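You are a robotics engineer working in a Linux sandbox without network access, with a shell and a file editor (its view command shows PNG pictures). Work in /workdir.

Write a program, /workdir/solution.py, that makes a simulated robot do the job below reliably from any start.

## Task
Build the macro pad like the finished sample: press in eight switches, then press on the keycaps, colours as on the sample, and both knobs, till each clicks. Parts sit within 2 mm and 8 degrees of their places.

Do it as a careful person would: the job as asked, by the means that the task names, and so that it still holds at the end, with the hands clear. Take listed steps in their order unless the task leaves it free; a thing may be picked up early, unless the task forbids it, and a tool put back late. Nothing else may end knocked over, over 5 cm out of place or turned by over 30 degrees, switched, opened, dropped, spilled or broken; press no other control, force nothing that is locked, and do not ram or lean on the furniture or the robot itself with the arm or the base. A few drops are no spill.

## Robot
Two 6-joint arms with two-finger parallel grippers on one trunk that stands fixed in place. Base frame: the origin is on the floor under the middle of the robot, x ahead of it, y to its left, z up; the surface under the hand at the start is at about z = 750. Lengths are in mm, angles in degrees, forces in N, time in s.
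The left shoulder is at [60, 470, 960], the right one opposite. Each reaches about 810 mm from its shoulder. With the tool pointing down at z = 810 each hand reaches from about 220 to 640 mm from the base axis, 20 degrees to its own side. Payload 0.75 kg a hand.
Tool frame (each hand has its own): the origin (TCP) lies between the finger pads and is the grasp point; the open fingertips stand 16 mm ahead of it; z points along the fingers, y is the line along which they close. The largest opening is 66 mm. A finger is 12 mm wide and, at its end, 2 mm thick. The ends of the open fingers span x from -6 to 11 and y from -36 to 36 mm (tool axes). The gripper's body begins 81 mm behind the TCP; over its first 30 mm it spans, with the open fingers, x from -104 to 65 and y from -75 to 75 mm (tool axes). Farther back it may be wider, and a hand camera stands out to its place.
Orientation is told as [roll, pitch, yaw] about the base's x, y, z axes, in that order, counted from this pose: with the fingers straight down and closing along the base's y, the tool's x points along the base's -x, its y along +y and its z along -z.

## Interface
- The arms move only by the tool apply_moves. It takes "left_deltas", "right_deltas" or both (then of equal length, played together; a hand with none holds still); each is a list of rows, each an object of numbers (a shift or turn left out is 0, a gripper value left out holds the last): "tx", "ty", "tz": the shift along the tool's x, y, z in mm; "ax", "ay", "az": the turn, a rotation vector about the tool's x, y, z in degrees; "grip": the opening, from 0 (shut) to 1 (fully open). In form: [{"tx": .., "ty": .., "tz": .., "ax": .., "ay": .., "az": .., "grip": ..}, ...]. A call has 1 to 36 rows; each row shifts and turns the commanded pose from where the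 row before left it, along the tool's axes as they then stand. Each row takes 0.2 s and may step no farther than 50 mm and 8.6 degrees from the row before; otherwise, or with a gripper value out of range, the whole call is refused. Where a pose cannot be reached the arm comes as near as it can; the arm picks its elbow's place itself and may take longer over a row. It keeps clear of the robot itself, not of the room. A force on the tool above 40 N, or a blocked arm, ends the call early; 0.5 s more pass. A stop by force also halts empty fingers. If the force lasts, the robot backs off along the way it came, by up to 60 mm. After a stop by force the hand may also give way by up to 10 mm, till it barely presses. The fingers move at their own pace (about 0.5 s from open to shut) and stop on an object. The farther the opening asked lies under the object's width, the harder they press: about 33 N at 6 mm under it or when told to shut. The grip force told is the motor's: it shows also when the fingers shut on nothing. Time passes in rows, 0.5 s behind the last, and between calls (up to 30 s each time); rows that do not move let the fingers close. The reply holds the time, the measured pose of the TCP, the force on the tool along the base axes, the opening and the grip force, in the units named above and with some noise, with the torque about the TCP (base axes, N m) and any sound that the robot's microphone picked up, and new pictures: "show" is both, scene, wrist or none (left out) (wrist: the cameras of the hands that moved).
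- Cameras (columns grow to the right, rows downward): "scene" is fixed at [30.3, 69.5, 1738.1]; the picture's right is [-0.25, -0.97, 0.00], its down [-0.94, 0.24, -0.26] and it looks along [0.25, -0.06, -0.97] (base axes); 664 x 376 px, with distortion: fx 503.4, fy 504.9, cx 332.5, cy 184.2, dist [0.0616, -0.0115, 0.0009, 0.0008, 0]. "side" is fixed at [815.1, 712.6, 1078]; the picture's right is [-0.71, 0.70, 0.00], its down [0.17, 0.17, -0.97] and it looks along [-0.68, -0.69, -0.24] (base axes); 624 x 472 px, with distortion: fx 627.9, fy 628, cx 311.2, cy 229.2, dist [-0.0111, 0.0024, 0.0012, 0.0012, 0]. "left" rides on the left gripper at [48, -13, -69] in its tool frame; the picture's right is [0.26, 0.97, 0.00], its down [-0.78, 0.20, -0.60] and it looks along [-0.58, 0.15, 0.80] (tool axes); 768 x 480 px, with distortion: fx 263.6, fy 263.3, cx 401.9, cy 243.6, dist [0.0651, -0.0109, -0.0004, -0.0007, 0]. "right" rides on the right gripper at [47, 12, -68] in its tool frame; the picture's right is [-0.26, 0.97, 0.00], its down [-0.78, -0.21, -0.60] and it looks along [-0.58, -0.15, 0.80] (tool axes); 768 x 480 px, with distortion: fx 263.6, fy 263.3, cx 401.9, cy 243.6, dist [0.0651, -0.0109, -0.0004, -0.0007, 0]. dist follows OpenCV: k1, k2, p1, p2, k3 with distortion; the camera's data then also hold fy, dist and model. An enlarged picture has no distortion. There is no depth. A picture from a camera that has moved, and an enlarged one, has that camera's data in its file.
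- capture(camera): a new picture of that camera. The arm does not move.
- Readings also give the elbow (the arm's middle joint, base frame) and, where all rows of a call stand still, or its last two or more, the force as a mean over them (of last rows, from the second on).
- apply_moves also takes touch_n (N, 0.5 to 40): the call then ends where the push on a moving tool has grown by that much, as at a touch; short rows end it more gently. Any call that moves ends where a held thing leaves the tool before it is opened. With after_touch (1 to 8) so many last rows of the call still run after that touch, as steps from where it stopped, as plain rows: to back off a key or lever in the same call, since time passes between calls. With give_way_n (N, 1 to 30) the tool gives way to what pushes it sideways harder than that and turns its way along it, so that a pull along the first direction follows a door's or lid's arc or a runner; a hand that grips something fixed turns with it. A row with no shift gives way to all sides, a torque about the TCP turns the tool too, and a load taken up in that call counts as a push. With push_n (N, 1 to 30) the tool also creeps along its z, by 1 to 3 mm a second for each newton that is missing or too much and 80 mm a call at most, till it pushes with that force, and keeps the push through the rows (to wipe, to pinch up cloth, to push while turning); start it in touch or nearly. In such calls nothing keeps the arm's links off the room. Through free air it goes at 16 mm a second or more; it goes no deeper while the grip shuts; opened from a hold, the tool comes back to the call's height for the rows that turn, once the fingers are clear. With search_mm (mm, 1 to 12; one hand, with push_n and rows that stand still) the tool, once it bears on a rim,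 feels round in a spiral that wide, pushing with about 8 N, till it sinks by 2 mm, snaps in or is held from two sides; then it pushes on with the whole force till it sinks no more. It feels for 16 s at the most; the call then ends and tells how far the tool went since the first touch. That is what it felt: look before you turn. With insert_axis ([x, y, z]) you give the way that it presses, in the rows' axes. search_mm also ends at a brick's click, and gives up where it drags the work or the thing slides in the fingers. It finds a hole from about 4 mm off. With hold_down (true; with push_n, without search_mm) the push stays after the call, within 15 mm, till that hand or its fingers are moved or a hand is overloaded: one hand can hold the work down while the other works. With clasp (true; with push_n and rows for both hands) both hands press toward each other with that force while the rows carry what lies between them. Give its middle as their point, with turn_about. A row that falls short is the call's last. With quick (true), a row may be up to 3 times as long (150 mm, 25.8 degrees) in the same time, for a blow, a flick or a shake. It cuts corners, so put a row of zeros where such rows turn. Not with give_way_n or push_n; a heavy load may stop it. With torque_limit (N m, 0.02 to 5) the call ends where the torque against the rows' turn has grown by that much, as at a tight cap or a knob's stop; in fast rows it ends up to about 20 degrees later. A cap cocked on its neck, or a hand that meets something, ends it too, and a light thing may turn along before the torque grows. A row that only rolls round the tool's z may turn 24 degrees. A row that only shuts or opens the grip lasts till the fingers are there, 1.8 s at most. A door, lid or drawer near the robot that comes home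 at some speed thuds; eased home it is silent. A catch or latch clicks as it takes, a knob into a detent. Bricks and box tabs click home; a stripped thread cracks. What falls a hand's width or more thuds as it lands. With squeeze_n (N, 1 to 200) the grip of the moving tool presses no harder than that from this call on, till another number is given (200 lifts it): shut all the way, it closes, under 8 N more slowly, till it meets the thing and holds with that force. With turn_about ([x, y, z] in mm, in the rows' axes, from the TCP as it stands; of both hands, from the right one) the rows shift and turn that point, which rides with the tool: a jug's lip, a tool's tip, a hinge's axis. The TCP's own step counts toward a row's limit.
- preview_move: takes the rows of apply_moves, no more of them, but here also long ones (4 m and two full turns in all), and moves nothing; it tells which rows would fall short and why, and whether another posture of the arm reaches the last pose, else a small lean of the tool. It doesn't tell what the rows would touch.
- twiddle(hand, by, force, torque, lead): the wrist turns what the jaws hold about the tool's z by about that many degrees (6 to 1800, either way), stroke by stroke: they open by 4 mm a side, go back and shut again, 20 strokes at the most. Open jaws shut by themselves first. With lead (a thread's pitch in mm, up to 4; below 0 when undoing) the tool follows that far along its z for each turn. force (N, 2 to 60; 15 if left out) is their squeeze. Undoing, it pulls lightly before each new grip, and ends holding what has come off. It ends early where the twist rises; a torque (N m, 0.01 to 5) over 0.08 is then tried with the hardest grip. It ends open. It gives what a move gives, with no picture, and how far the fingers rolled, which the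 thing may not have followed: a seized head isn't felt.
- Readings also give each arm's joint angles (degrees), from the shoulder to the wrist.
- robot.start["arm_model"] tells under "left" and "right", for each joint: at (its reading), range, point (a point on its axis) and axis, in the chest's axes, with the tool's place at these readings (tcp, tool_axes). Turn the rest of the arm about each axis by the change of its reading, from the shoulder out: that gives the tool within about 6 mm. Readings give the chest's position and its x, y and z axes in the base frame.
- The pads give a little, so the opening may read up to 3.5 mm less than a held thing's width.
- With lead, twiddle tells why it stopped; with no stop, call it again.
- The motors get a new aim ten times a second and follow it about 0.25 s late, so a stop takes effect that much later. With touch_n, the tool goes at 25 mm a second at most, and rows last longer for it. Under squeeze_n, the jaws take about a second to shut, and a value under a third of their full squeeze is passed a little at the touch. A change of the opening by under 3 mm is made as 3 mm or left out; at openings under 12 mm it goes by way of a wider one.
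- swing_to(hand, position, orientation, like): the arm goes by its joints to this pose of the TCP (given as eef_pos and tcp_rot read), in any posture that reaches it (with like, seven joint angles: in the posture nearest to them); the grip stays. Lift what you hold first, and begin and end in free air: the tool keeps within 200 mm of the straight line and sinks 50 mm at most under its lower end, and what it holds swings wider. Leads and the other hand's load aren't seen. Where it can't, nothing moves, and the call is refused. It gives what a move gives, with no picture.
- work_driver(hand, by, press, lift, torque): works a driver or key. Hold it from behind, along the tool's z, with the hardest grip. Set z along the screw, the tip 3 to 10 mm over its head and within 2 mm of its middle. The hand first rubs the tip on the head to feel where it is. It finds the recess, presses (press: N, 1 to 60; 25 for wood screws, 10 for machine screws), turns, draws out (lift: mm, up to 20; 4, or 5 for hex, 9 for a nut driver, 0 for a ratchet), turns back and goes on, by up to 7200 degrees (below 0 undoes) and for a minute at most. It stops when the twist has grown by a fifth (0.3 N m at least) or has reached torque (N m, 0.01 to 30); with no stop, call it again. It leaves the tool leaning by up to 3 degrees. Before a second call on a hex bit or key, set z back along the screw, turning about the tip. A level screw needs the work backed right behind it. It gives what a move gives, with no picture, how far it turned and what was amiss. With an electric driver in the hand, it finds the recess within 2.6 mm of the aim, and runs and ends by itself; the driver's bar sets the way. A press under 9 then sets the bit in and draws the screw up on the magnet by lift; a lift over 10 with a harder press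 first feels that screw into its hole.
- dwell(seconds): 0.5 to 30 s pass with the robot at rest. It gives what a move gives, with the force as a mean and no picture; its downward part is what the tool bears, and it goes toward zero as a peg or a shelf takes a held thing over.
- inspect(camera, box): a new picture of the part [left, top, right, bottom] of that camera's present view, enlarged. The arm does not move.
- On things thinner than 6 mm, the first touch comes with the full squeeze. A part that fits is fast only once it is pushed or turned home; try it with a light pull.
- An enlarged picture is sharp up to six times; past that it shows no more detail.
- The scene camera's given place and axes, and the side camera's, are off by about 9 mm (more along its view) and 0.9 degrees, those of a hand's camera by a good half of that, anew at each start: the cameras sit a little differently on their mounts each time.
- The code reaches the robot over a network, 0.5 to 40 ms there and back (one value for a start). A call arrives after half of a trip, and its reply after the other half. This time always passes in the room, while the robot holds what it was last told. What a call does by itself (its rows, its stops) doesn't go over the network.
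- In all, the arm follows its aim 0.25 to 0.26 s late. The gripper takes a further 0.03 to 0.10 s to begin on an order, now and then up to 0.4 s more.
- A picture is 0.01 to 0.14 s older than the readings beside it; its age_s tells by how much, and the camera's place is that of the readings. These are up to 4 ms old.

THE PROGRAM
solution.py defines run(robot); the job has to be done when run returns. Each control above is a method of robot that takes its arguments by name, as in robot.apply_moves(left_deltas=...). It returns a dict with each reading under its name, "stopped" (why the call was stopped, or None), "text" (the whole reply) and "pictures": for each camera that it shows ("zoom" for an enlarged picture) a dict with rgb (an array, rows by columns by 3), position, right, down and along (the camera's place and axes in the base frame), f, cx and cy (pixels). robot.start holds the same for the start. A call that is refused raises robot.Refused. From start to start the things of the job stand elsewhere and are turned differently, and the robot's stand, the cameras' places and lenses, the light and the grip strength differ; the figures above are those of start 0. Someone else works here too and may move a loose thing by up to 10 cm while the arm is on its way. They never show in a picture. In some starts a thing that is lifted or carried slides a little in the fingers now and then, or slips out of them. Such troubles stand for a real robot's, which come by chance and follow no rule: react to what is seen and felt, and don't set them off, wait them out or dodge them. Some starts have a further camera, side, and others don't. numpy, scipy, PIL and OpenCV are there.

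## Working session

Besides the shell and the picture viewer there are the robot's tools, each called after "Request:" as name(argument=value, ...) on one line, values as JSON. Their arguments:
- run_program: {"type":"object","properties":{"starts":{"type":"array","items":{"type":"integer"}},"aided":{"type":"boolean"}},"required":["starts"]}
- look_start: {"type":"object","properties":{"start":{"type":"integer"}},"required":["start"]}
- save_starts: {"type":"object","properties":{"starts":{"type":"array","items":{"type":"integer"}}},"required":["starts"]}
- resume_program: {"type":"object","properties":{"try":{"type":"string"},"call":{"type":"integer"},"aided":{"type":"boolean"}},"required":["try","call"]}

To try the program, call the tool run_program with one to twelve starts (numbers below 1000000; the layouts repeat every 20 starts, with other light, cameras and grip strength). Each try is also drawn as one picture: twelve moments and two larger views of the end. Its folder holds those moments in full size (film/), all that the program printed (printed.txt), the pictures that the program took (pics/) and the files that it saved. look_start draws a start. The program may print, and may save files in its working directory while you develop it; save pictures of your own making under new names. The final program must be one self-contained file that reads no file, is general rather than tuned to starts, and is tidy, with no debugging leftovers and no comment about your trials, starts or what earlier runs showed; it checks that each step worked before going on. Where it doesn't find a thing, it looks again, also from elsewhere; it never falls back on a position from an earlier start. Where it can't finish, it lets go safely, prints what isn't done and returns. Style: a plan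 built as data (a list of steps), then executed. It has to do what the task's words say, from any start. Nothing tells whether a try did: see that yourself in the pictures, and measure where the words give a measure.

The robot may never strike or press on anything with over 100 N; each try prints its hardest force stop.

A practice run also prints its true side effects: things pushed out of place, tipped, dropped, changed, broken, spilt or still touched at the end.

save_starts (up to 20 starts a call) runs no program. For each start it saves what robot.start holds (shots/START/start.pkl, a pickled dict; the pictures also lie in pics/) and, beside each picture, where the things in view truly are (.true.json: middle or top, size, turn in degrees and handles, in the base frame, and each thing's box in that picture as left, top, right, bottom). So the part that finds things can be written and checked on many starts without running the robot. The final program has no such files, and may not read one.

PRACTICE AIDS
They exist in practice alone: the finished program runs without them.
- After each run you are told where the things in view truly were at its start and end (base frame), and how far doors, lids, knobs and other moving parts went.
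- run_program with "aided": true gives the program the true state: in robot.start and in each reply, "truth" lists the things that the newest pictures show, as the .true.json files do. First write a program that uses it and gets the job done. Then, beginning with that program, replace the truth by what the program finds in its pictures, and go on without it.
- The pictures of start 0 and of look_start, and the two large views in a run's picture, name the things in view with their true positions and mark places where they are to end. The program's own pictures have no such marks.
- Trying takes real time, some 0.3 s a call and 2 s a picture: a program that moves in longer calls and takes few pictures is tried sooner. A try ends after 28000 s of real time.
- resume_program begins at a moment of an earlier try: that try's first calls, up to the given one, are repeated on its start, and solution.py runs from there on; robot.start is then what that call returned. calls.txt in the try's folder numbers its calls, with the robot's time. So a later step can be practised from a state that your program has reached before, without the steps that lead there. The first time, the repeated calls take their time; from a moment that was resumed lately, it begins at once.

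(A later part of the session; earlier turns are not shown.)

```bash
cd /workdir; sed -n 520,960p solution.py
```

```text
    """Refine a pad's fit, trying also one key's pitch to either side, where many of its edges match as well."""
    coarse = view.reduced(fit.pose[:3, 3], 2.0)
    starts = [fit.pose @ pose([shift, 0, 0]) for shift in (0, -PITCH, PITCH)]
    fit = max((refine(coarse, shape, T, T, information(10, 5), blockers) for T in starts), key=lambda f: f.score)
    return refine(view, shape, fit.pose, fit.pose, information(10, 5), blockers)


def tones(rgb):
    """Redness, blueness and brightness, on scales on which shading and wood grain are small."""
    r, g, b = np.moveaxis(np.log(np.asarray(rgb, np.float32) + 12), -1, 0)
    return np.stack([r - g, 0.7 * (b - g), 0.35 * np.maximum(r, g)], -1)


def spots(view, centre, half, level, dark):
    """Places where something light, or dark, of a part's size stands out from all around it; the clearest first."""
    top = Map(view, np.r_[centre[:2], level], half, 1.0)
    image = tones(top.rgb)
    sharp, smooth = cv2.GaussianBlur(image, (0, 0), 0.9), cv2.GaussianBlur(image, (0, 0), 2.4)
    contrasts = []
    for direction in np.radians(np.arange(0, 360, 36)):
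        step = np.float32([[1, 0, 19 * np.cos(direction)], [0, 1, 19 * np.sin(direction)]])
        difference = sharp - cv2.warpAffine(smooth, step, smooth.shape[1::-1], borderMode=cv2.BORDER_REPLICATE)
        contrasts.append(np.linalg.norm(difference, axis=-1))
    light = np.clip(1 + (sharp[..., 2] - np.median(sharp[top.valid, 2]) + 0.1) / 0.15, 0, 1)
    merit = np.sort(contrasts, axis=0)[1:4].mean(0) * (1 - light if dark else light)
    merit = cv2.GaussianBlur(top.mean(merit, np.linalg.norm(top.offsets(7), axis=-1) < 7), (0, 0), 2.0)
    return [(top.points[cell], merit[cell]) for cell in top.peaks(merit, 0.09, 9)]


def upright(shape, point):
    """Poses of a part that stands with its middle at a point, at every turn that looks different."""
    return [flat_pose(point - shape.centre, yaw) for yaw in ([0] if shape is KNOB else [0, 30, 60])]


def tumbled(shape, view, point, floor):
    """Poses of a part that is seen at a point and lies on its side or upside down."""
    poses = []
    for tilt in RESTING_TILTS[shape]:
        period = 360 if tilt < 180 else 1 if shape is KNOB else 90
        for yaw in range(0, period, 15 if shape is KNOB else 30):
            R = rot([0, 0, yaw]) @ rot([tilt, 0, 0])
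            height = ((shape.centre - shape.corners) @ R[2]).max()
            poses.append(pose(view.on_level(view.project(point), floor + height) - R @ shape.centre, R))
    return poses


def unsunk(view, shape, T):
    """The pose, moved toward the eye as far as it has the part lie within the desk."""
    sight = view.eye - apply(T, shape.centre)
    return shifted(T, max(0.0, DESK - 1 - apply(T, shape.corners)[:, 2].min()) * sight / sight[2])


def tilted(shape, T, degrees, ways):
    """The pose tilted about the part's middle in so many directions."""
    turns = [rot([0, 0, yaw]) @ [degrees, 0, 0] for yaw in np.arange(ways) * 360 / ways]
    return [moved(T @ pose(shape.centre), np.r_[0, 0, 0, turn]) @ pose(-shape.centre) for turn in turns]


def fit_part(view, shape, guesses, blockers=(), reach=6.0, depths=(0,), slack=(2.0, 6.0)):
    """The best fit from several guesses, each tried at several depths. The slack is in height and in tilt."""
    centre = apply(guesses[0], shape.centre)
    coarse = view.reduced(centre, 3.0)
    held = information([10, 10, 0.5 * slack[0]], [0.5 * slack[1], 0.5 * slack[1], 15])
    loose = information([10, 10, 2 * slack[0]], [slack[1], slack[1], 15])
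    fits = [locate(coarse, shape, shifted(guess, depth * unit(centre - view.eye)), held, blockers, reach, 2)
            for guess in guesses for depth in depths]
    starts = [fit.pose for fit in sorted(fits, key=lambda f: -f.score)[:3]]
    finer = view.reduced(centre, 6.0)
    fits = [refine(finer, shape, T, T, loose, blockers) for T in starts]
    best = max(fits, key=lambda f: f.score).pose
    top = apply(best, shape.height * UP)
    for depth in (-3, -1.5, 1.5, 3):  # edges that lie close together are easily mixed up at a wrong depth
        T = shifted(best, depth * unit(top - view.eye))
        fits.append(refine(finer, shape, T, T, held, blockers, (3, 2)))
    starts = [fit.pose for fit in sorted(fits, key=lambda f: -f.score)[:3]]
    fit = max((refine(view, shape, T, T, loose, blockers) for T in starts), key=lambda f: f.score)
    if not stands(fit.pose):
        fit.score -= min(0.2, discord(view, shape, fit.pose))
    return fit


def tints(view, T, solid, grow, others=()):
    """The tones along a body's outline, drawn in or out by a factor, where the other bodies don't hide it."""
    middle, eye = solid.corners.mean(0), apply(inv(T), view.eye)
    points = middle + grow * (solid.outline(eye, 2.0)[:, :3] - middle)
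    seen = ~np.any([np.zeros(len(points), bool)] + [other.hides(points, eye, 0) for other in others], axis=0)
    return tones(view.read(view.project(apply(T, points))[None], view.rgb)[0])[seen]


def discord(view, shape, T):
    """How badly the colours suit a fallen part, whose few edges are easily met by chance."""
    if shape is SWITCH:
        base, flange, top = shape.solids[:3]
        black, white = tints(view, T, base, 0.7, [flange, top]), tints(view, T, top, 0.75, [base, flange])
        lit, faults = 1.75, []
        if len(white) > 5:
            lit = np.percentile(white[:, 2], 75)
            faults += [1.75 - lit, 3 * (norm(np.median(white[white[:, 2] >= lit, :2], axis=0)) - 0.11)]
        if len(black) > 5:
            faults.append(np.percentile(black[:, 2], 25) + 0.25 - lit)
    else:
        inside, outside = tints(view, T, shape.hull, 0.6), tints(view, T, shape.hull, 1.4)
        own = np.r_[np.median(inside[:, :2], axis=0), np.percentile(inside[:, 2], 75)]
        contrast = np.percentile(np.linalg.norm(outside - own, axis=1), 30)
        faults = [own[1] + 0.42] if shape is KNOB else [2 * (0.15 - contrast), 1.8 - own[2] - 0.3 * norm(own[:2])]
    return np.maximum(faults, 0).sum()


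def face(view, T, height, half=5.0):
    """The colours on a square in the middle of a part's top, 0.25 mm apart."""
    steps = np.arange(-half, half + 0.1, 0.25)
    points = np.stack(np.meshgrid(steps, steps, [height]), -1)[:, :, 0]
    return view.read(view.project(apply(T, points)), view.rgb)


def hue(view, T):
    """The colour of a cap, whatever its brightness: near zero for white, else of length one."""
    tone = tones(np.median(face(view, T, CAP.height if stands(T) else CAP.centre[2]), axis=(0, 1)))[:2]
    return tone / max(norm(tone), 0.45)


def hue_if_seen(view, T, blockers):
    """A cap's hue; not a number if its top is hidden."""
    corners = apply(T, ring(5.0, 0, CAP.height, steps=1))
    hidden = view.covered(corners, blockers, 2).any() or not view.inside(view.project(corners)).all()
    return np.full(2, np.nan) if hidden else hue(view, T)


def lettering(view, T):
    """How strongly thin strokes show on a cap's top."""
    grey = cv2.GaussianBlur(np.log(face(view, T, CAP.height, 5.5).mean(-1, dtype=np.float32) + 20), (0, 0), 1.0)
    closed, opened = (cv2.morphologyEx(grey, way, np.ones((7, 7))) for way in (cv2.MORPH_CLOSE, cv2.MORPH_OPEN))
    return np.percentile(closed - opened, 96) if stands(T) else 0.0


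def margin(shape, fit):
    """By how much a fit is better than those that other things get."""
    return fit.score - (SURE if stands(fit.pose) else SURE_FALLEN)[shape] - max(0.0, 0.75 - fit.visible)


def identify(view, point, floor, blockers, astray=(), reach=7.0):
    """The shape and the fit that best explain what is seen at a point. The shapes that are astray may have fallen."""
    def guesses(shape, lift):
        return upright(shape, view.on_level(view.project(point), floor + lift + shape.centre[2]))

    fits = {shape: fit_part(view, shape, guesses(shape, 2), blockers, reach, (-3, 3) if shape is KNOB else (0,))
            for shape in SURE}
    if max(margin(*item) for item in fits.items()) < 0.06:
        for shape in [shape for shape in fits if fits[shape].score > 0.25]:
            leaning = [T for guess in guesses(shape, 4) for T in tilted(shape, guess, 22, 6)]
            other = fit_part(view, shape, leaning, blockers, reach, slack=(2, 12))
            fits[shape] = max(fits[shape], other, key=lambda fit: fit.score)
    found = list(fits.items())
    if max(margin(*item) for item in found) < 0.12:
        found += [(shape, fit_part(view, shape, tumbled(shape, view, point, floor), blockers, reach + 1, slack=(2, 8)))
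                  for shape in astray]
    return max(found, key=lambda item: margin(*item))


def oddness(top, radius):
    """For each cell of a map, how much the colour within the radius differs from the prevailing one."""
    tone = cv2.GaussianBlur(tones(top.rgb)[..., :2], (0, 0), 0.5 * radius * top.scale)
    return np.linalg.norm(tone - np.median(tone[top.valid], axis=0), axis=-1)


def roughness(top, radius):
    """For each cell of a map, how much the most striking feature within the radius stands out."""
    image = cv2.GaussianBlur(tones(top.rgb), (0, 0), 1.5 * top.scale)
    detail = np.linalg.norm(image - cv2.GaussianBlur(image, (0, 0), 6 * top.scale), axis=-1)
    dark = image[..., 2] < np.median(image[top.valid, 2]) - 0.25
    detail[dark | ~top.valid] = 1
    return cv2.dilate(detail, (np.linalg.norm(top.offsets(radius), axis=-1) <= radius).astype(np.uint8))
# ---------------------------------------------------------------- kinematics and calibration

JOINTS = [0, 1, 3, 4, 5, 6]  # the third of the seven angles that are read is no joint
# How far the readings may be off: joint zeros, the camera's mount (shift, turn), the arm's foot (shift, turn).
DOUBT = np.array([1.0, 0.5, 0.5, 3.0, 2.0, 3.0, 4.0, 4.0, 8.0, 0.4, 0.4, 0.4, 2.0, 2.0, 3.0, 0.3, 0.3, 0.3])
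NEAREST, FARTHEST = 190.0, 590.0  # the useful distances of the wrist from the shoulder
MARGINS = np.array([8.0, 2.5, 8.0, 8.0, 8.0, 8.0])  # to keep from the ends of the joints' ranges
SIGHTING_NOISE = np.diag([0.25] * 3 + [0.12] * 3) ** 2


def square_up(axes):
    u, _, vt = np.linalg.svd(np.array(axes, float).T)
    return u @ vt


def pose_from(position, orientation):
    return pose(position, Rotation.from_euler("xyz", orientation, degrees=True).as_matrix() @ TOOL_DOWN)


def tool_as_read(reply, side):
    return pose_from(reply[side + "_eef_pos"], reply[side + "_tcp_rot"])


def camera_as_read(picture):
    return pose(picture["position"], square_up([picture["right"], picture["down"], picture["along"]]))


def twists(axes, points, at):
    """Shift (mm) and turn (degrees) at a point for one degree about each of the given lines, as columns."""
    return np.c_[np.radians(np.cross(axes, at - points)), axes].T


def free_motions(T, at):
    """The same for the six motions of a frame."""
    return np.c_[np.r_[T[:3, :3], np.zeros((3, 3))], twists(T[:3, :3].T, T[:3, 3], at)]


def turn_covariance(R, spread):
    both = np.kron(np.eye(2), R)
    return both @ spread @ both.T


@dataclass(eq=False)
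class Mark:
    """A thing that lies flat at a known height, which the calibration rests on."""
    pose: np.ndarray


@dataclass(eq=False)
class Sighting:
    q: np.ndarray
    pose: np.ndarray  # of the thing, in the camera's frame
    centre: np.ndarray  # the point that the spread is about, in the thing's frame
    spread: np.ndarray  # in the camera's axes
    mark: Mark  # None for the hand's own fingers
    misfit: float = 0.0  # in standard deviations


class Chain:
    """An arm's kinematics, together with the errors of its readings as learnt from the hand's camera."""

    def __init__(self, start, side):
        model = start["arm_model"][side]
        chest = pose(start["chest position"], square_up(start["chest axes"]))
        self.at = np.array(model["at"])[JOINTS]
        self.range = np.array(model["range"])[JOINTS]
        self.points = apply(chest, np.array(model["point"])[JOINTS])
        self.axes = unit(np.array(model["axis"])[JOINTS]) @ chest[:3, :3].T
        self.tool_at = chest @ pose(model["tcp"], square_up(model["tool_axes"]))
        self.shoulder = self.points[1]
        self.mount = inv(tool_as_read(start, side)) @ camera_as_read(start["pictures"][side])
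        self.forget()

    def forget(self):
        self.errors = np.zeros(len(DOUBT))
        self.spread = np.diag(DOUBT ** 2)
        self.frame = pose()  # a level shift and turn that makes this arm's places agree with the other arm's
        self.sightings = []

    def forward(self, q):
        """The tool's pose as it would be read, and the joints' axes and points."""
        R, shift = np.eye(3), np.zeros(3)
        axes, points = np.empty((6, 3)), np.empty((6, 3))
        for i in range(6):
            axes[i], points[i] = R @ self.axes[i], R @ self.points[i] + shift
            R = R @ rot(self.axes[i] * (q[i] - self.at[i]))
            shift = points[i] - R @ self.points[i]
        return pose(shift, R) @ self.tool_at, axes, points

    def jacobian(self, q):
        T, axes, points = self.forward(q)
        return twists(axes, points, T[:3, 3])

    def backward(self, T, q):
        """The joint angles near q at which the tool would read T; None if there are none."""
        q = np.array(q, float)
        for _ in range(40):
            now, axes, points = self.forward(q)
            J = twists(axes, points, now[:3, 3])
            step = np.linalg.solve(J.T @ J + 1e-4 * np.eye(6), J.T @ gap(now, T))
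            size = abs(step).max()
            q += step * min(1.0, 25 / (size + 1e-9))
            if size < 2e-3:
                return q if norm(gap(now, T)) < 0.1 else None
        return None

    @property
    def foot(self):
        return self.frame @ moved(pose(self.shoulder), self.errors[12:]) @ pose(-self.shoulder)

    @property
    def true_mount(self):
        return self.mount @ moved(pose(), self.errors[6:12])

    def tool(self, q):
        """Where the tool truly is at the angles q."""
        return self.foot @ self.forward(q + self.errors[:6])[0]

    def camera(self, q):
        return self.tool(q) @ self.true_mount

    def angles_for(self, T, q):
        """The angles near q that truly bring the tool to T; None if it is out of reach."""
        q = self.backward(inv(self.foot) @ T, q + self.errors[:6])
        return None if q is None else q - self.errors[:6]

    def leeway(self, q):
        """How many times its margin is left to the joint that is nearest to an end of its range."""
        return (np.minimum(q - self.range[:, 0], self.range[:, 1] - q) / MARGINS).min()

    def sensitivity(self, q, at):
        """How a point that is fixed to the camera moves with each of the errors."""
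        T, axes, points = self.forward(q + self.errors[:6])
        foot = self.foot
        return np.c_[twists(axes @ foot[:3, :3].T, apply(foot, points), at),
                     free_motions(foot @ T @ self.true_mount, at), free_motions(self.frame @ pose(self.shoulder), at)]

    def stretch(self, T):
        """How far the wrist is from the shoulder if the tool is at T."""
        return norm(apply(inv(self.foot) @ T @ inv(self.tool_at), self.points[4]) - self.shoulder)

    def heading(self, point):
        """The direction from the shoulder to a point, seen from above."""
        return float(np.degrees(np.arctan2(point[1] - self.shoulder[1], point[0] - self.shoulder[0])))

    def posture(self, T):
        """The elbow-up angles that truly bring the tool to T, well within the joints' ranges; else None."""
        if not NEAREST < self.stretch(T) < FARTHEST:
            return None
        q = self.at.copy()
        swing = wrap(self.heading(T[:3, 3]) - self.heading(self.tool_at[:3, 3]))
        q[0] += swing * self.axes[0, 2]
        q[5] += wrap(yaw_of(T) - yaw_of(self.tool_at) - swing) * self.axes[5, 2]
        q = self.angles_for(T, q)
        if q is None:
            return None
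        q[5] = wrap(q[5])
        return q if self.leeway(q) > 1 and q[4] > 20 else None

    def reframe(self, change):
        """Tell all places in a frame that is shifted and turned a little."""
        self.frame = change @ self.frame
        for mark in {s.mark for s in self.sightings if s.mark}:
            mark.pose = change @ mark.pose

    def learn(self, q, view, shape, fit, mark):
        """Take in one more sighting of a mark or of the fingers, and adjust the errors and the marks to all."""
        back = inv(view.camera)
        spread = 3 * turn_covariance(back[:3, :3], fit.spread) + SIGHTING_NOISE
        self.sightings.append(Sighting(q, back @ fit.pose, shape.centre, spread, mark))
        if len(self.sightings) > 50:
            del self.sightings[20]
        self.adjust(3 if len(self.sightings) < 20 else 1)

    @property
    def misfit(self):
        return max(s.misfit for s in self.sightings)

    def weed(self):
        """Drop the sightings that disagree with the others."""
        while self.misfit > 5.5 and len(self.sightings) > 4:
            self.sightings.remove(max(self.sightings, key=lambda s: s.misfit))
            self.adjust(3)

    def adjust(self, steps):
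        for _ in range(steps):
            self.improve()

    def improve(self):
        """One step of least squares."""
        marks = list(dict.fromkeys(s.mark for s in self.sightings if s.mark))
        count = len(DOUBT)
        H = np.diag(np.r_[1 / DOUBT ** 2, np.full(3 * len(marks), 1e-6)])
        pull = -H[:, :count] @ self.errors
        for s in self.sightings:
            tool = self.tool(s.q)
            camera = tool @ self.true_mount
            seen = camera @ s.pose @ pose(s.centre)
            J = np.zeros((6, len(H)))
            J[:, :count] = self.sensitivity(s.q, seen[:3, 3])
            if s.mark:
                J[[0, 1, 5], count + 3 * marks.index(s.mark) + np.arange(3)] = -1
            else:
                J[:, :6] = J[:, 12:] = 0
            miss = gap(seen, (s.mark.pose if s.mark else tool) @ pose(s.centre))
            weight = np.linalg.inv(turn_covariance(camera[:3, :3], s.spread))
            s.misfit = np.sqrt(miss @ weight @ miss)
            if len(self.sightings) > 4 and s.mark:
                weight /= 1 + s.misfit ** 2 / 20
            H += J.T @ weight @ J
            pull += J.T @ weight @ miss
        step = np.linalg.solve(H, pull)
        self.errors += step[:count]
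        self.spread = np.linalg.inv(H)[:count, :count]
        for mark, (x, y, yaw) in zip(marks, step[count:].reshape(-1, 3)):
            mark.pose = moved(mark.pose, np.array([x, y, 0, 0, 0, yaw]))


# ---------------------------------------------------------------- moving an arm

FULL_OPENING = 66.0
# How far each joint rests from its aim (degrees) after it has slid downward, and after it has slid upward.
USUAL_LAG = np.array([[0.18, 2.2, 0.65, 0.22, 0.35, 0.25], [-0.14, 0.25, -0.25, -0.25, -0.2, -0.15]])
STIFFNESS = np.array([4.7, 4.7, 4.7, 1.55, 1.55, 1.55])  # N m per degree
SHOULDER_DOWN = np.array([0, 1.0, 0, 0, 0, 0])
STAND_FRONT, STAND_TOP = 186.0, 826.0
WHOLE_PICTURE, FINGERS_BOX = (0, 0, 768, 480), (274, 130, 530, 290)
HIGH, LOW = DESK + 125, DESK + 80  # the tool's height for travel with empty fingers, and with a part


def tool_turn(yaw, lean=0.0):
    """The tool pointing down, turned by yaw and then leant about its closing line (its camera rises)."""
    return rot([0, 0, yaw]) @ TOOL_DOWN @ rot([0, lean, 0])


def hand_points(opening):
    """Points that span the gripper's body, its camera and the bulges of its fingers, in the tool's frame."""
    return np.vstack([box_corners((-104, 65), (-75, -37, 0, 37, 75), (-81,)), box_corners((36, 64), (-26, 26), (-58,)),
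                      box_corners((-22, 20), (-opening / 2 - 36, opening / 2 + 36), (-46,)),
                      box_corners((-6, 11), (-opening / 2 - 3, opening / 2 + 3), (16,))])


def clear_of_stand(T, opening):
    """How far the hand stays from the slab that the arms stand on."""
    points = apply(T, hand_points(opening))
    return np.maximum(points[:, 0] - STAND_FRONT, points[:, 2] - STAND_TOP).min()


class Arm:
    """Moves one hand to true poses, allowing for the errors of the readings and for the joints' friction."""

    def __init__(self, robot, side):
        self.robot, self.side = robot, side
        self.chain = Chain(robot.start, side)
        self.outward = np.sign(self.chain.shoulder[1])
        self.rest = pose([270, self.chain.shoulder[1], DESK + 250], tool_turn(0))
        self.lag = USUAL_LAG.copy()
        self.bias = np.zeros(6)  # of the angles that the replies give, against those that the pictures give
        self.clicks = 0
        self.note(robot.start)
        self.lose_aim()

    def note(self, reply):
        rough = np.array(reply[self.side + "_joint angles"])[JOINTS]
        exact = self.chain.backward(tool_as_read(reply, self.side), rough)
        self.q = (rough if exact is None else exact) + self.bias
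        self.just_moved = True
        self.opening = reply[self.side + "_opening"]
```

```bash
cd /workdir; sed -n 960,1380p solution.py
```

```text
    def call(self, control, **arguments):
        """Work one of the robot's controls, and listen for a click."""
        try:
            reply = control(**arguments)
        except self.robot.Refused as refusal:
            raise Unreachable(f"the {self.side} hand refused: {refusal}") from refusal
        self.clicks += any(line.startswith("heard") and "snap" in line for line in reply["text"].splitlines())
        return reply

    @property
    def tool(self):
        return self.chain.tool(self.q)

    @property
    def parked(self):
        return norm(gap(self.tool, self.rest)[:3]) < 50

    @property
    def fingers(self):
        """As something that hides what is behind it."""
        return [(make_fingers(self.opening), self.tool)]

    def lose_aim(self):
        """After a stop the motors aim at about the measured pose."""
        self.aim, self.commanded, self.adrift = self.q.copy(), self.chain.forward(self.q)[0], True

    def resync(self):
        """In free air: set the motors' aim outright, as rows only tell steps."""
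        self.aim = self.q - self.lag.mean(0)
        T = self.chain.forward(self.aim)[0]
        position = T[:3, 3].round(1).tolist()
        turn = Rotation.from_matrix(T[:3, :3] @ TOOL_DOWN).as_euler("xyz", degrees=True).round(1).tolist()
        self.note(self.call(self.robot.swing_to, hand=self.side, position=position, orientation=turn,
                            like=np.insert(self.aim, 2, 0).tolist()))
        self.commanded, self.adrift = pose_from(position, turn), False

    def send(self, aims, grip=None, **options):
        """Play a list of joint aims, one row each, or more where a step is too long."""
        rows, stations = [], []
        for aim in aims:
            goal = self.chain.forward(aim)[0]
            whole = gap(self.commanded, goal)
            for left in range(int(max(norm(whole[:3]) / 48, norm(whole[3:]) / 8.4)) + 1, 0, -1):
                shift, turn = gap(self.commanded, goal).reshape(2, 3) / left @ self.commanded[:3, :3]
                shift, turn = shift.round(1), turn.round(2)
                rows.append(dict(zip(("tx", "ty", "tz", "ax", "ay", "az"), np.r_[shift, turn].tolist())))
                self.commanded = self.commanded @ pose(shift, rot(turn))
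                stations.append(self.commanded)
        if grip is not None:
            rows[0]["grip"] = float(np.clip(grip / FULL_OPENING, 0, 1))
        self.aim = np.array(aims[-1])
        for first in range(0, len(rows), 36):
            self.play(rows[first:first + 36], **options)
            self.expect(gap(self.chain.forward(self.q)[0], stations[first:first + 36][-1]), 60, 9)

    def expect(self, miss, shift, turn):
        """Give up a move that has missed its end by more than this."""
        if norm(miss[:3]) > shift or norm(miss[3:]) > turn:
            self.lose_aim()
            raise Unreachable(f"the {self.side} hand fell short")

    def play(self, rows, **options):
        try:
            reply = self.call(self.robot.apply_moves, **{self.side + "_deltas": rows}, **options)
            self.note(reply)
            if reply["stopped"]:
                raise Trouble(f"the {self.side} hand was {reply['stopped']}")
        except Trouble:
            self.lose_aim()
            raise

    def aim_for(self, q, sliding):
        """Aim beyond q by as much as friction holds back joints that slide up (1), down (-1) or not at all."""
        return q - self.lag.mean(0) - sliding * (self.lag[1] - self.lag[0]) / 2

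    def follow(self, track, learn=0.3, **options):
        """Go through a list of joint angles, and learn from where the joints come to rest."""
        if self.adrift:
            self.resync()
        aims, q, sliding, before = [], self.q, np.zeros(6), self.q
        for goal in track:
            sliding = np.clip(sliding + (goal - q) / 0.06, -1, 1)
            steps = 1 + int(abs(goal[2] - q[2]) / (0.14 * min(goal[2], q[2]) + 1))  # a straight elbow swings out
            aims += [self.aim_for(station, sliding) for station in np.linspace(q, goal, steps + 1)[1:]]
            q = goal
        self.send(aims, **options)
        miss = gap(self.tool, self.chain.tool(q))
        self.expect(miss, 30, 5)
        self.adrift = norm(miss[:3]) > 7
        stirred = np.ptp(np.vstack([track, before]), axis=0) > 0.3
        for joint in np.flatnonzero((abs(sliding) == 1) & stirred):
            way = int(sliding[joint] > 0)
            self.lag[way, joint] += learn * np.clip(self.q[joint] - q[joint], -1, 1)
        self.lag = np.clip(self.lag, USUAL_LAG - 1.5, USUAL_LAG + 1.5)

    def angles_for(self, T, near=None):
        q = self.chain.angles_for(T, self.q if near is None else near)
        if q is None or self.chain.leeway(q) < 0.15:
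            raise Unreachable(f"the {self.side} hand can't get to {T[:3, 3].round()}")
        return q

    def posture(self, T):
        q = self.chain.posture(T)
        if q is None:
            raise Unreachable(f"the {self.side} hand has no good posture at {T[:3, 3].round()}")
        return q

    def trace(self, q, goals, pace, ending=()):
        """Joint angles along straight lines through the goals, pace mm apart; the last steps are those given."""
        track, T = [], self.chain.tool(q)
        for goal in goals:
            whole = gap(T, goal)
            length = max(norm(whole[:3]), norm(whole[3:]) * pace / 7.5, 1e-3)
            rests = [rest for rest in np.cumsum([0, *ending]) if rest < length] if goal is goals[-1] else [0]
            count = int((length - rests[-1]) / pace) + 1
            for rest in [*np.linspace(length, rests[-1], count + 1)[1:], *rests[-2::-1]]:
                q = self.angles_for(between(T, goal, 1 - rest / length), q)
                track.append(q)
            T = goal
        return track

    def go(self, *goals, pace=40.0, fine=False, **options):
        """Go along straight lines; a fine move ends slowly."""
        track = self.trace(self.q, goals, pace, (3, 3, 3, 6) if fine else (5,))
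        self.follow(track, 0.6 if fine else 0.25, **options)

    def lift(self, height):
        """Rise from a tight place. The joints first take up their friction, so that they start together."""
        track = self.trace(self.q, [shifted(self.tool, 5 * UP), shifted(self.tool, height * UP)], 15, (5,))
        self.follow([self.q + np.clip(track[0] - self.q, -0.05, 0.05), *track], 0.25)

    def raised(self, q, height):
        """The angles that have the tool straight above where it is at q, at the height or as near as can be."""
        T = self.chain.tool(q)
        for rise in np.arange(height - T[2, 3], 0, -15):
            if self.chain.stretch(shifted(T, rise * UP)) < FARTHEST + 3:
                higher = self.chain.angles_for(shifted(T, rise * UP), q)
                if higher is not None and self.chain.leeway(higher) > 0.5:
                    return higher
        return q

    def travel(self, q, height, pace=40.0, **options):
        """Go to the angles q: up to the height, across by the joints, and down."""
        up, over = self.raised(self.q, height), self.raised(q, height)
        track = [] if up is self.q else self.trace(self.q, [self.chain.tool(up)], pace)
        sweep = [self.chain.tool(up + share * (over - up)) for share in np.linspace(0, 1, 9)]
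        length = sum(max(norm(gap(A, B)[:3]), norm(gap(A, B)[3:]) * pace / 7.5) for A, B in zip(sweep, sweep[1:]))
        shares = np.linspace(0, 1, int(length / pace) + 2)[1:]
        if over is q and length > 10:
            shares = np.r_[shares * (1 - 5 / length), 1]
        track += [self.raised(up + share * (over - up), height) for share in shares]
        if over is not q:
            track += self.trace(over, [self.chain.tool(q)], pace, (5,))
        self.follow(track, 0.25, **options)

    def viewpoint(self, target, distance, turn=0.0, lean=0.0, aside=0.0):
        """Angles at which the camera sees the target from that distance, a little beyond the fingertips.

        The turn is counted from the arm's own direction, and the tool leans outward as far as the reach demands.
        """
        eye = self.chain.true_mount[:3, 3]
        sight = eye + distance * unit([-0.25, -0.05 * np.sign(eye[1]), 1])
        outward = rot([0, 0, self.chain.heading(target)])
        for more in (0, 6, -6, 12, -12, 18, 24, 30, 36, 42, 48):
            R = outward @ rot([aside, -lean - more, 0]) @ tool_turn(turn)
            T = pose(target - R @ sight, R)
            q = self.chain.posture(T)
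            if q is not None and clear_of_stand(T, FULL_OPENING) > 0:
                return q
        raise Unreachable(f"the {self.side} hand can't look at {np.round(target)}")

    def swing_at(self, point):
        """Where a point of the tool is, and how it moves per degree of each joint."""
        p = apply(self.tool, point)
        return p, self.chain.sensitivity(self.q, p)[:3, :6]

    def drop(self, point):
        """The way that a point of the tool takes for each mm that the shoulder lowers it."""
        J = self.swing_at(point)[1]
        return J[:, 1] / -J[2, 1]

    def line_up(self, point, spot, height, slacks):
        """Hover so that lowering the shoulder alone takes the tool's point through the spot."""
        for attempt, slack in enumerate(slacks):
            (p, J), drop = self.swing_at(point), self.drop(point)
            miss, excess = (p + (p[2] - spot[2]) * drop - spot)[:2], p[2] - spot[2] - height
            if norm(miss) < slack and abs(excess) < 0.6 * height + 0.3:
                break
            if attempt > 1 and excess > 5:
                raise Blocked(f"something is in the {self.side} hand's way")
            start = spot - height * drop
            change = np.r_[np.linalg.solve(J[:, :3], start - p), 0, 0, 0]
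            rise = np.linalg.solve(self.chain.jacobian(self.q), np.r_[UP, 0, 0, 0]) * [0, 1, 1, 0, 1, 0]
            rise[[1, 2]] = np.linalg.solve(J[:, :3], UP - J[:, 4] * rise[4])[[1, 2]]
            aside = np.zeros(6)
            if abs(change[0]) * norm(J[:, 0]) > 0.6 * slack:
                aside[0] = -0.05
            else:
                change[0] = 0
            self.follow([self.q + change + h * (rise + aside) for h in (12, 12, 9, 6, 3, 0)], 0.6)

    def lower(self, point, level, force=0.0, steps=2):
        """Lower the tool's point to a level by the shoulder, and lean on it straight down with a force."""
        p, J = self.swing_at(point)
        q = self.q + SHOULDER_DOWN * max(0.0, (level - p[2]) / J[2, 1])
        aim = self.aim_for(q, SHOULDER_DOWN) - np.degrees(J[2]) * force / 1000 / STIFFNESS
        first = self.aim_for(self.q, SHOULDER_DOWN) if self.aim[1] < self.q[1] - self.lag[1, 1] else self.aim
        self.send([first + (aim - first) * (i + 1) / steps for i in range(steps)])

    def sink(self, point, level):
        """Lower the tool's point to about a level in free air, in small steps, as the shoulder's friction varies."""
        self.lower(point, level + 2.5)
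        for _ in range(10):
            p, J = self.swing_at(point)
            if p[2] < level + 0.7:
                return
            self.send([self.aim + SHOULDER_DOWN * min(p[2] - level, 1.5) / -J[2, 1]])
        if p[2] > level + 1.5:
            raise Blocked(f"something is under the {self.side} hand's fingers")

    def set_grip(self, opening, **options):
        self.play([{"grip": float(np.clip(opening / FULL_OPENING, 0, 1))}], **options)

    def look(self, box=WHOLE_PICTURE):
        """An undistorted picture of a part of the hand camera's view."""
        picture = self.call(self.robot.inspect, camera=self.side, box=[int(v) for v in box])["pictures"]["zoom"]
        q = self.chain.backward(camera_as_read(picture) @ inv(self.chain.mount), self.q)
        if q is not None:
            self.bias += self.just_moved * np.clip(q - self.q, -0.3, 0.3)
            self.q, self.just_moved = q, False
        return View(picture, self.chain.camera(self.q))

    def box_around(self, points, least=128):
        """The part of the hand camera's view that holds the points, in the shape of a picture."""
        lens = self.robot.start["pictures"][self.side]
        p = apply(inv(self.chain.camera(self.q)), points)
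        flat = p[:, :2] / np.maximum(p[:, 2:], 10.0)
        r2 = np.minimum((flat ** 2).sum(1, keepdims=True), 3.0)
        pixels = flat * (1 + lens["dist"][0] * r2 + lens["dist"][1] * r2 ** 2) * lens["f"] + [lens["cx"], lens["cy"]]
        low, high = pixels.min(0), pixels.max(0)
        half = np.array([0.5, 0.3125]) * np.clip(max(high[0] - low[0], 1.6 * (high[1] - low[1])), least, 768)
        middle = np.clip((low + high) / 2, half, np.array(WHOLE_PICTURE[2:]) - half)
        return np.r_[middle - half, middle + half].round()

    def look_at(self, shape, T, grow):
        return self.look(self.box_around(apply(T, shape.centre + grow * (shape.corners - shape.centre))))

    def rise(self):
        """Get clear after trouble, which may have taught it a false friction."""
        self.lag = USUAL_LAG.copy()
        if self.tool[2, 3] < LOW - 15:
            self.travel(self.raised(self.q, LOW), LOW, pace=15)

    def park(self):
        if not self.parked:
            self.travel(self.posture(self.rest), HIGH, grip=FULL_OPENING)


# ---------------------------------------------------------------- choosing grasps

@dataclass(frozen=True)
class Handling:
    width: float  # between the jaws
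    waist: float  # how far above its underside the part is that wide
    level: float  # of the fingertips above the part's underside
    rim: float  # how far above its seat the part may meet the hole, the stem or the shaft
    entered: float  # how far above its seat it is at most once it has found its way in
    pushes: tuple  # the forces to press it with while it is held
    shrink: float  # by which share pictures show it too near


HANDLING = {SWITCH: Handling(15.6, 5.5, 3.5, 5.0, 4.7, (6,), 0.01),
            CAP: Handling(18.0, 2.0, 2.5, 5.0, 3.3, (6, 9, 12, 16, 20), 0.005),
            KNOB: Handling(20.0, 8.0, 4.0, 10.0, 7.5, (6, 11, 16, 20), 0.005)}
LEANS = (0, -8, 8, -15, 15, -22, 22, -29, 29, -35, 35, -41, -46)
TIPPING = {34: -42, -42: 34}  # for the lean on taking a fallen part, the lean on letting it go
PAD_MIDDLE = 2.9  # the fingertips' middle along the tool's x
WIDE, NARROW = 14.0, 6.0  # how much wider than a part the fingers open to take it, and to let it go
SQUEEZE = 30.0


@dataclass(frozen=True)
class Seat:
    shape: Shape
    index: int

    def __str__(self):
        return f"{self.shape.name} {self.index + 1}"

    def pose(self, pad):
        return pad @ SEATS[self.shape][self.index]

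    def turns(self, pad):
        """The part's poses in the seat at which the fingers are clear of its neighbours."""
        return [self.pose(pad) @ flat_pose(0, yaw) for yaw in range(0, 360, 30 if self.shape is KNOB else 180)]


@dataclass
class Route:
    """A way to move a part with one hand, from and to poses in whose frame the jaws close along y."""
    strain: float
    arm: Arm
    lean: float
    start: np.ndarray
    end: np.ndarray


def fingertip(lean):
    """The point that stands for the fingertips: the more the tool leans, the nearer to their lower corner."""
    return np.array([PAD_MIDDLE - 3.5 * np.clip(lean / 20, -1, 1), 0, 16.0])


def hold(shape, lean):
    """The tool's pose in the frame of a part that it holds."""
    tip = fingertip(lean)
    rise = (5 - abs(tip[0] - PAD_MIDDLE)) * abs(np.sin(np.radians(lean)))
    return pose([0, 0, HANDLING[shape].level + rise], tool_turn(0, lean)) @ pose(-tip)


def grasp_frame(shape, T, yaw):
    """The upright frame to hold a part by, as near to a yaw as its sides allow. A tilted part is held by its waist."""
    across, handling = rot([0, 0, yaw])[:, 1], HANDLING[shape]
    if shape is not KNOB:
        sides = [*T[:3, :2].T, *-T[:3, :2].T]
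        across = max(sides, key=lambda side: side @ across - (0 if stands(T) else 4 * abs(side[2])))
    elif abs(T[2, 2]) < 0.75:
        across = max([np.cross(UP, T[:3, 2]), np.cross(T[:3, 2], UP)], key=lambda side: side @ across)
    foot = T[:3, 3] if is_plumb(T) else apply(T, handling.waist * UP) - (handling.level + 5) * UP
    if stands(T):  # the fingertips stay above what it leans on
        prop = apply(T, shape.corners[shape.corners[:, 2] < 0.1])[:, 2].max()
        foot = np.r_[foot[:2], max(foot[2], prop - handling.level)]
    return flat_pose(foot, np.degrees(np.arctan2(-across[0], across[1])))


def all_sides(shape, T):
    return [grasp_frame(shape, T, yaw_of(T) + yaw) for yaw in range(0, 360, 30 if shape is KNOB else 90)]


def finger_points(opening):
    return np.vstack([tip[:4] + share * (tip[4:] - tip[:4]) for tip in (finger(-1, opening), finger(1, opening))
                      for share in (0, 0.15, 0.3, 0.5, 0.75)])


def clearance(T, opening, obstacles):
    """How far the hand stays from the (shape, pose) pairs around it."""
    points = apply(T, np.vstack([finger_points(opening), hand_points(opening)]))
    return min([shape.hull.distance(apply(inv(P), points)).min() for shape, P in obstacles
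                if norm(P[:2, 3] - T[:2, 3]) < (250 if shape.corners.max() > 40 else 60)], default=np.inf)


def strain(arm, T, opening, obstacles):
    """How awkward a pose of the tool is; infinite if the arm can't take it."""
    q = arm.chain.posture(T)
    if q is None:
        return np.inf
    room, height = clearance(T, opening, obstacles), apply(T, hand_points(opening))[:-8, 2].min() - DESK
    slant = angle(T[:3, :3] @ (arm.chain.mount[:3, 3] - fingertip(0)), UP)
    stretch = arm.chain.stretch(T)
    worries = [angle(T[:3, 2], -UP) / 12, (stretch - 545) / 18, (stretch - 576) / 6, (abs(q[5]) - 125) / 20,
               (4 - room) / 1.2, (15 - clear_of_stand(T, opening)) / 7, (55 - height) / 15, (slant - 45) / 10,
               3 - arm.chain.leeway(q)]
    return float(np.sum(np.maximum(worries, 0) ** 2)) if height > 10 else np.inf


def ways(arms, shape, poses, spare, obstacles):
    """For each arm and lean, the least strain of holding a part at one of the poses, and that pose."""
    opening = HANDLING[shape].width + spare
    return {(arm, lean): min(((strain(arm, P @ hold(shape, lean), opening, obstacles), P) for P in poses),
                             key=lambda way: way[0]) for arm in arms for lean in LEANS}


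def best_route(starts, ends, care=1.0):
    """The easiest way with one grasp; the strain at the end counts care times."""
    return min((Route(starts[key][0] + care * ends[key][0], *key, starts[key][1], ends[key][1]) for key in starts),
               key=lambda route: route.strain)


def easiest(options):
    return min(way[0] for way in options.values())


def stray_routes(arms, shape, T, leans, obstacles):
    """The ways to take a part that needn't stand, the easiest first. Jaws that close across its tilt hold it badly."""
    routes = [Route(strain(arm, start @ hold(shape, lean), HANDLING[shape].width + WIDE, obstacles)
                    + 60 * abs(T[:3, 2] @ start[:3, 1]), arm, lean, start, None)
              for arm, start, lean in itertools.product(arms, all_sides(shape, T), leans)]
    return sorted((route for route in routes if np.isfinite(route.strain)), key=lambda route: route.strain)


def tipping_routes(arms, shape, T, obstacles):
    """The ways to take a fallen part that turn it toward upright, and that leave the leaning hand enough room."""
    def works(route):
        grasp, opening = route.start @ hold(shape, route.lean), HANDLING[shape].width + WIDE
        after = hold(shape, TIPPING[route.lean]) @ inv(grasp) @ T
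        return (after[2, 2] > T[2, 2] + 0.3 and route.strain < 35
                and clearance(grasp, opening, obstacles) > 6 and clear_of_stand(grasp, opening) > 12)

    return [] if stands(T) else list(filter(works, stray_routes(arms, shape, T, TIPPING, obstacles)))


# ---------------------------------------------------------------- knowing what lies where

# Views that teach an arm its errors: of the far pad (0) or the near one (1), from a distance, with turn and leans.
CALIBRATION_VIEWS = [(0, 240, 0, 0, 0), (1, 200, -50, 0, 8), (1, 210, -10, 12, -8), (1, 185, 35, -10, 0),
                     (1, 190, 90, 0, 8)]
PAD_PLACES = [(x, y) for x in (420, 290, 550) for y in (60, -150, 260)]  # y counts toward the arm's own side
SURVEY = [(x, y) for row, y in enumerate((-270, 0, 270, 540)) for x in (625, 455, 285)[::(-1) ** row]]
SURVEY_ROUNDS = [((0, 0), 330, 15), ((-45, -130), 300, -20), ((85, 70), 300, 50)]  # shift, distance, turn
LEAD_VIEWS = [(0, 200, 15), (0, 300, -25), (60, 300, 50), (-60, 300, 15)]  # shift along x, distance, turn
# The kinds of spots in a picture: on what they lie, whether they are dark, and how many of them are examined.
SPOT_KINDS = [(DESK, False, 10), (DESK, True, 3), (DESK + PLATE_HEIGHT, False, 10), (DESK + PLATE_HEIGHT, True, 5)]
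SAME_COLOUR = 0.5
ALL_SEATS = [Seat(shape, index) for shape in (SWITCH, CAP, KNOB) for index in range(len(SEATS[shape]))]


@dataclass(eq=False)
class Part:
    shape: Shape
    pose: np.ndarray
    colour: np.ndarray
```

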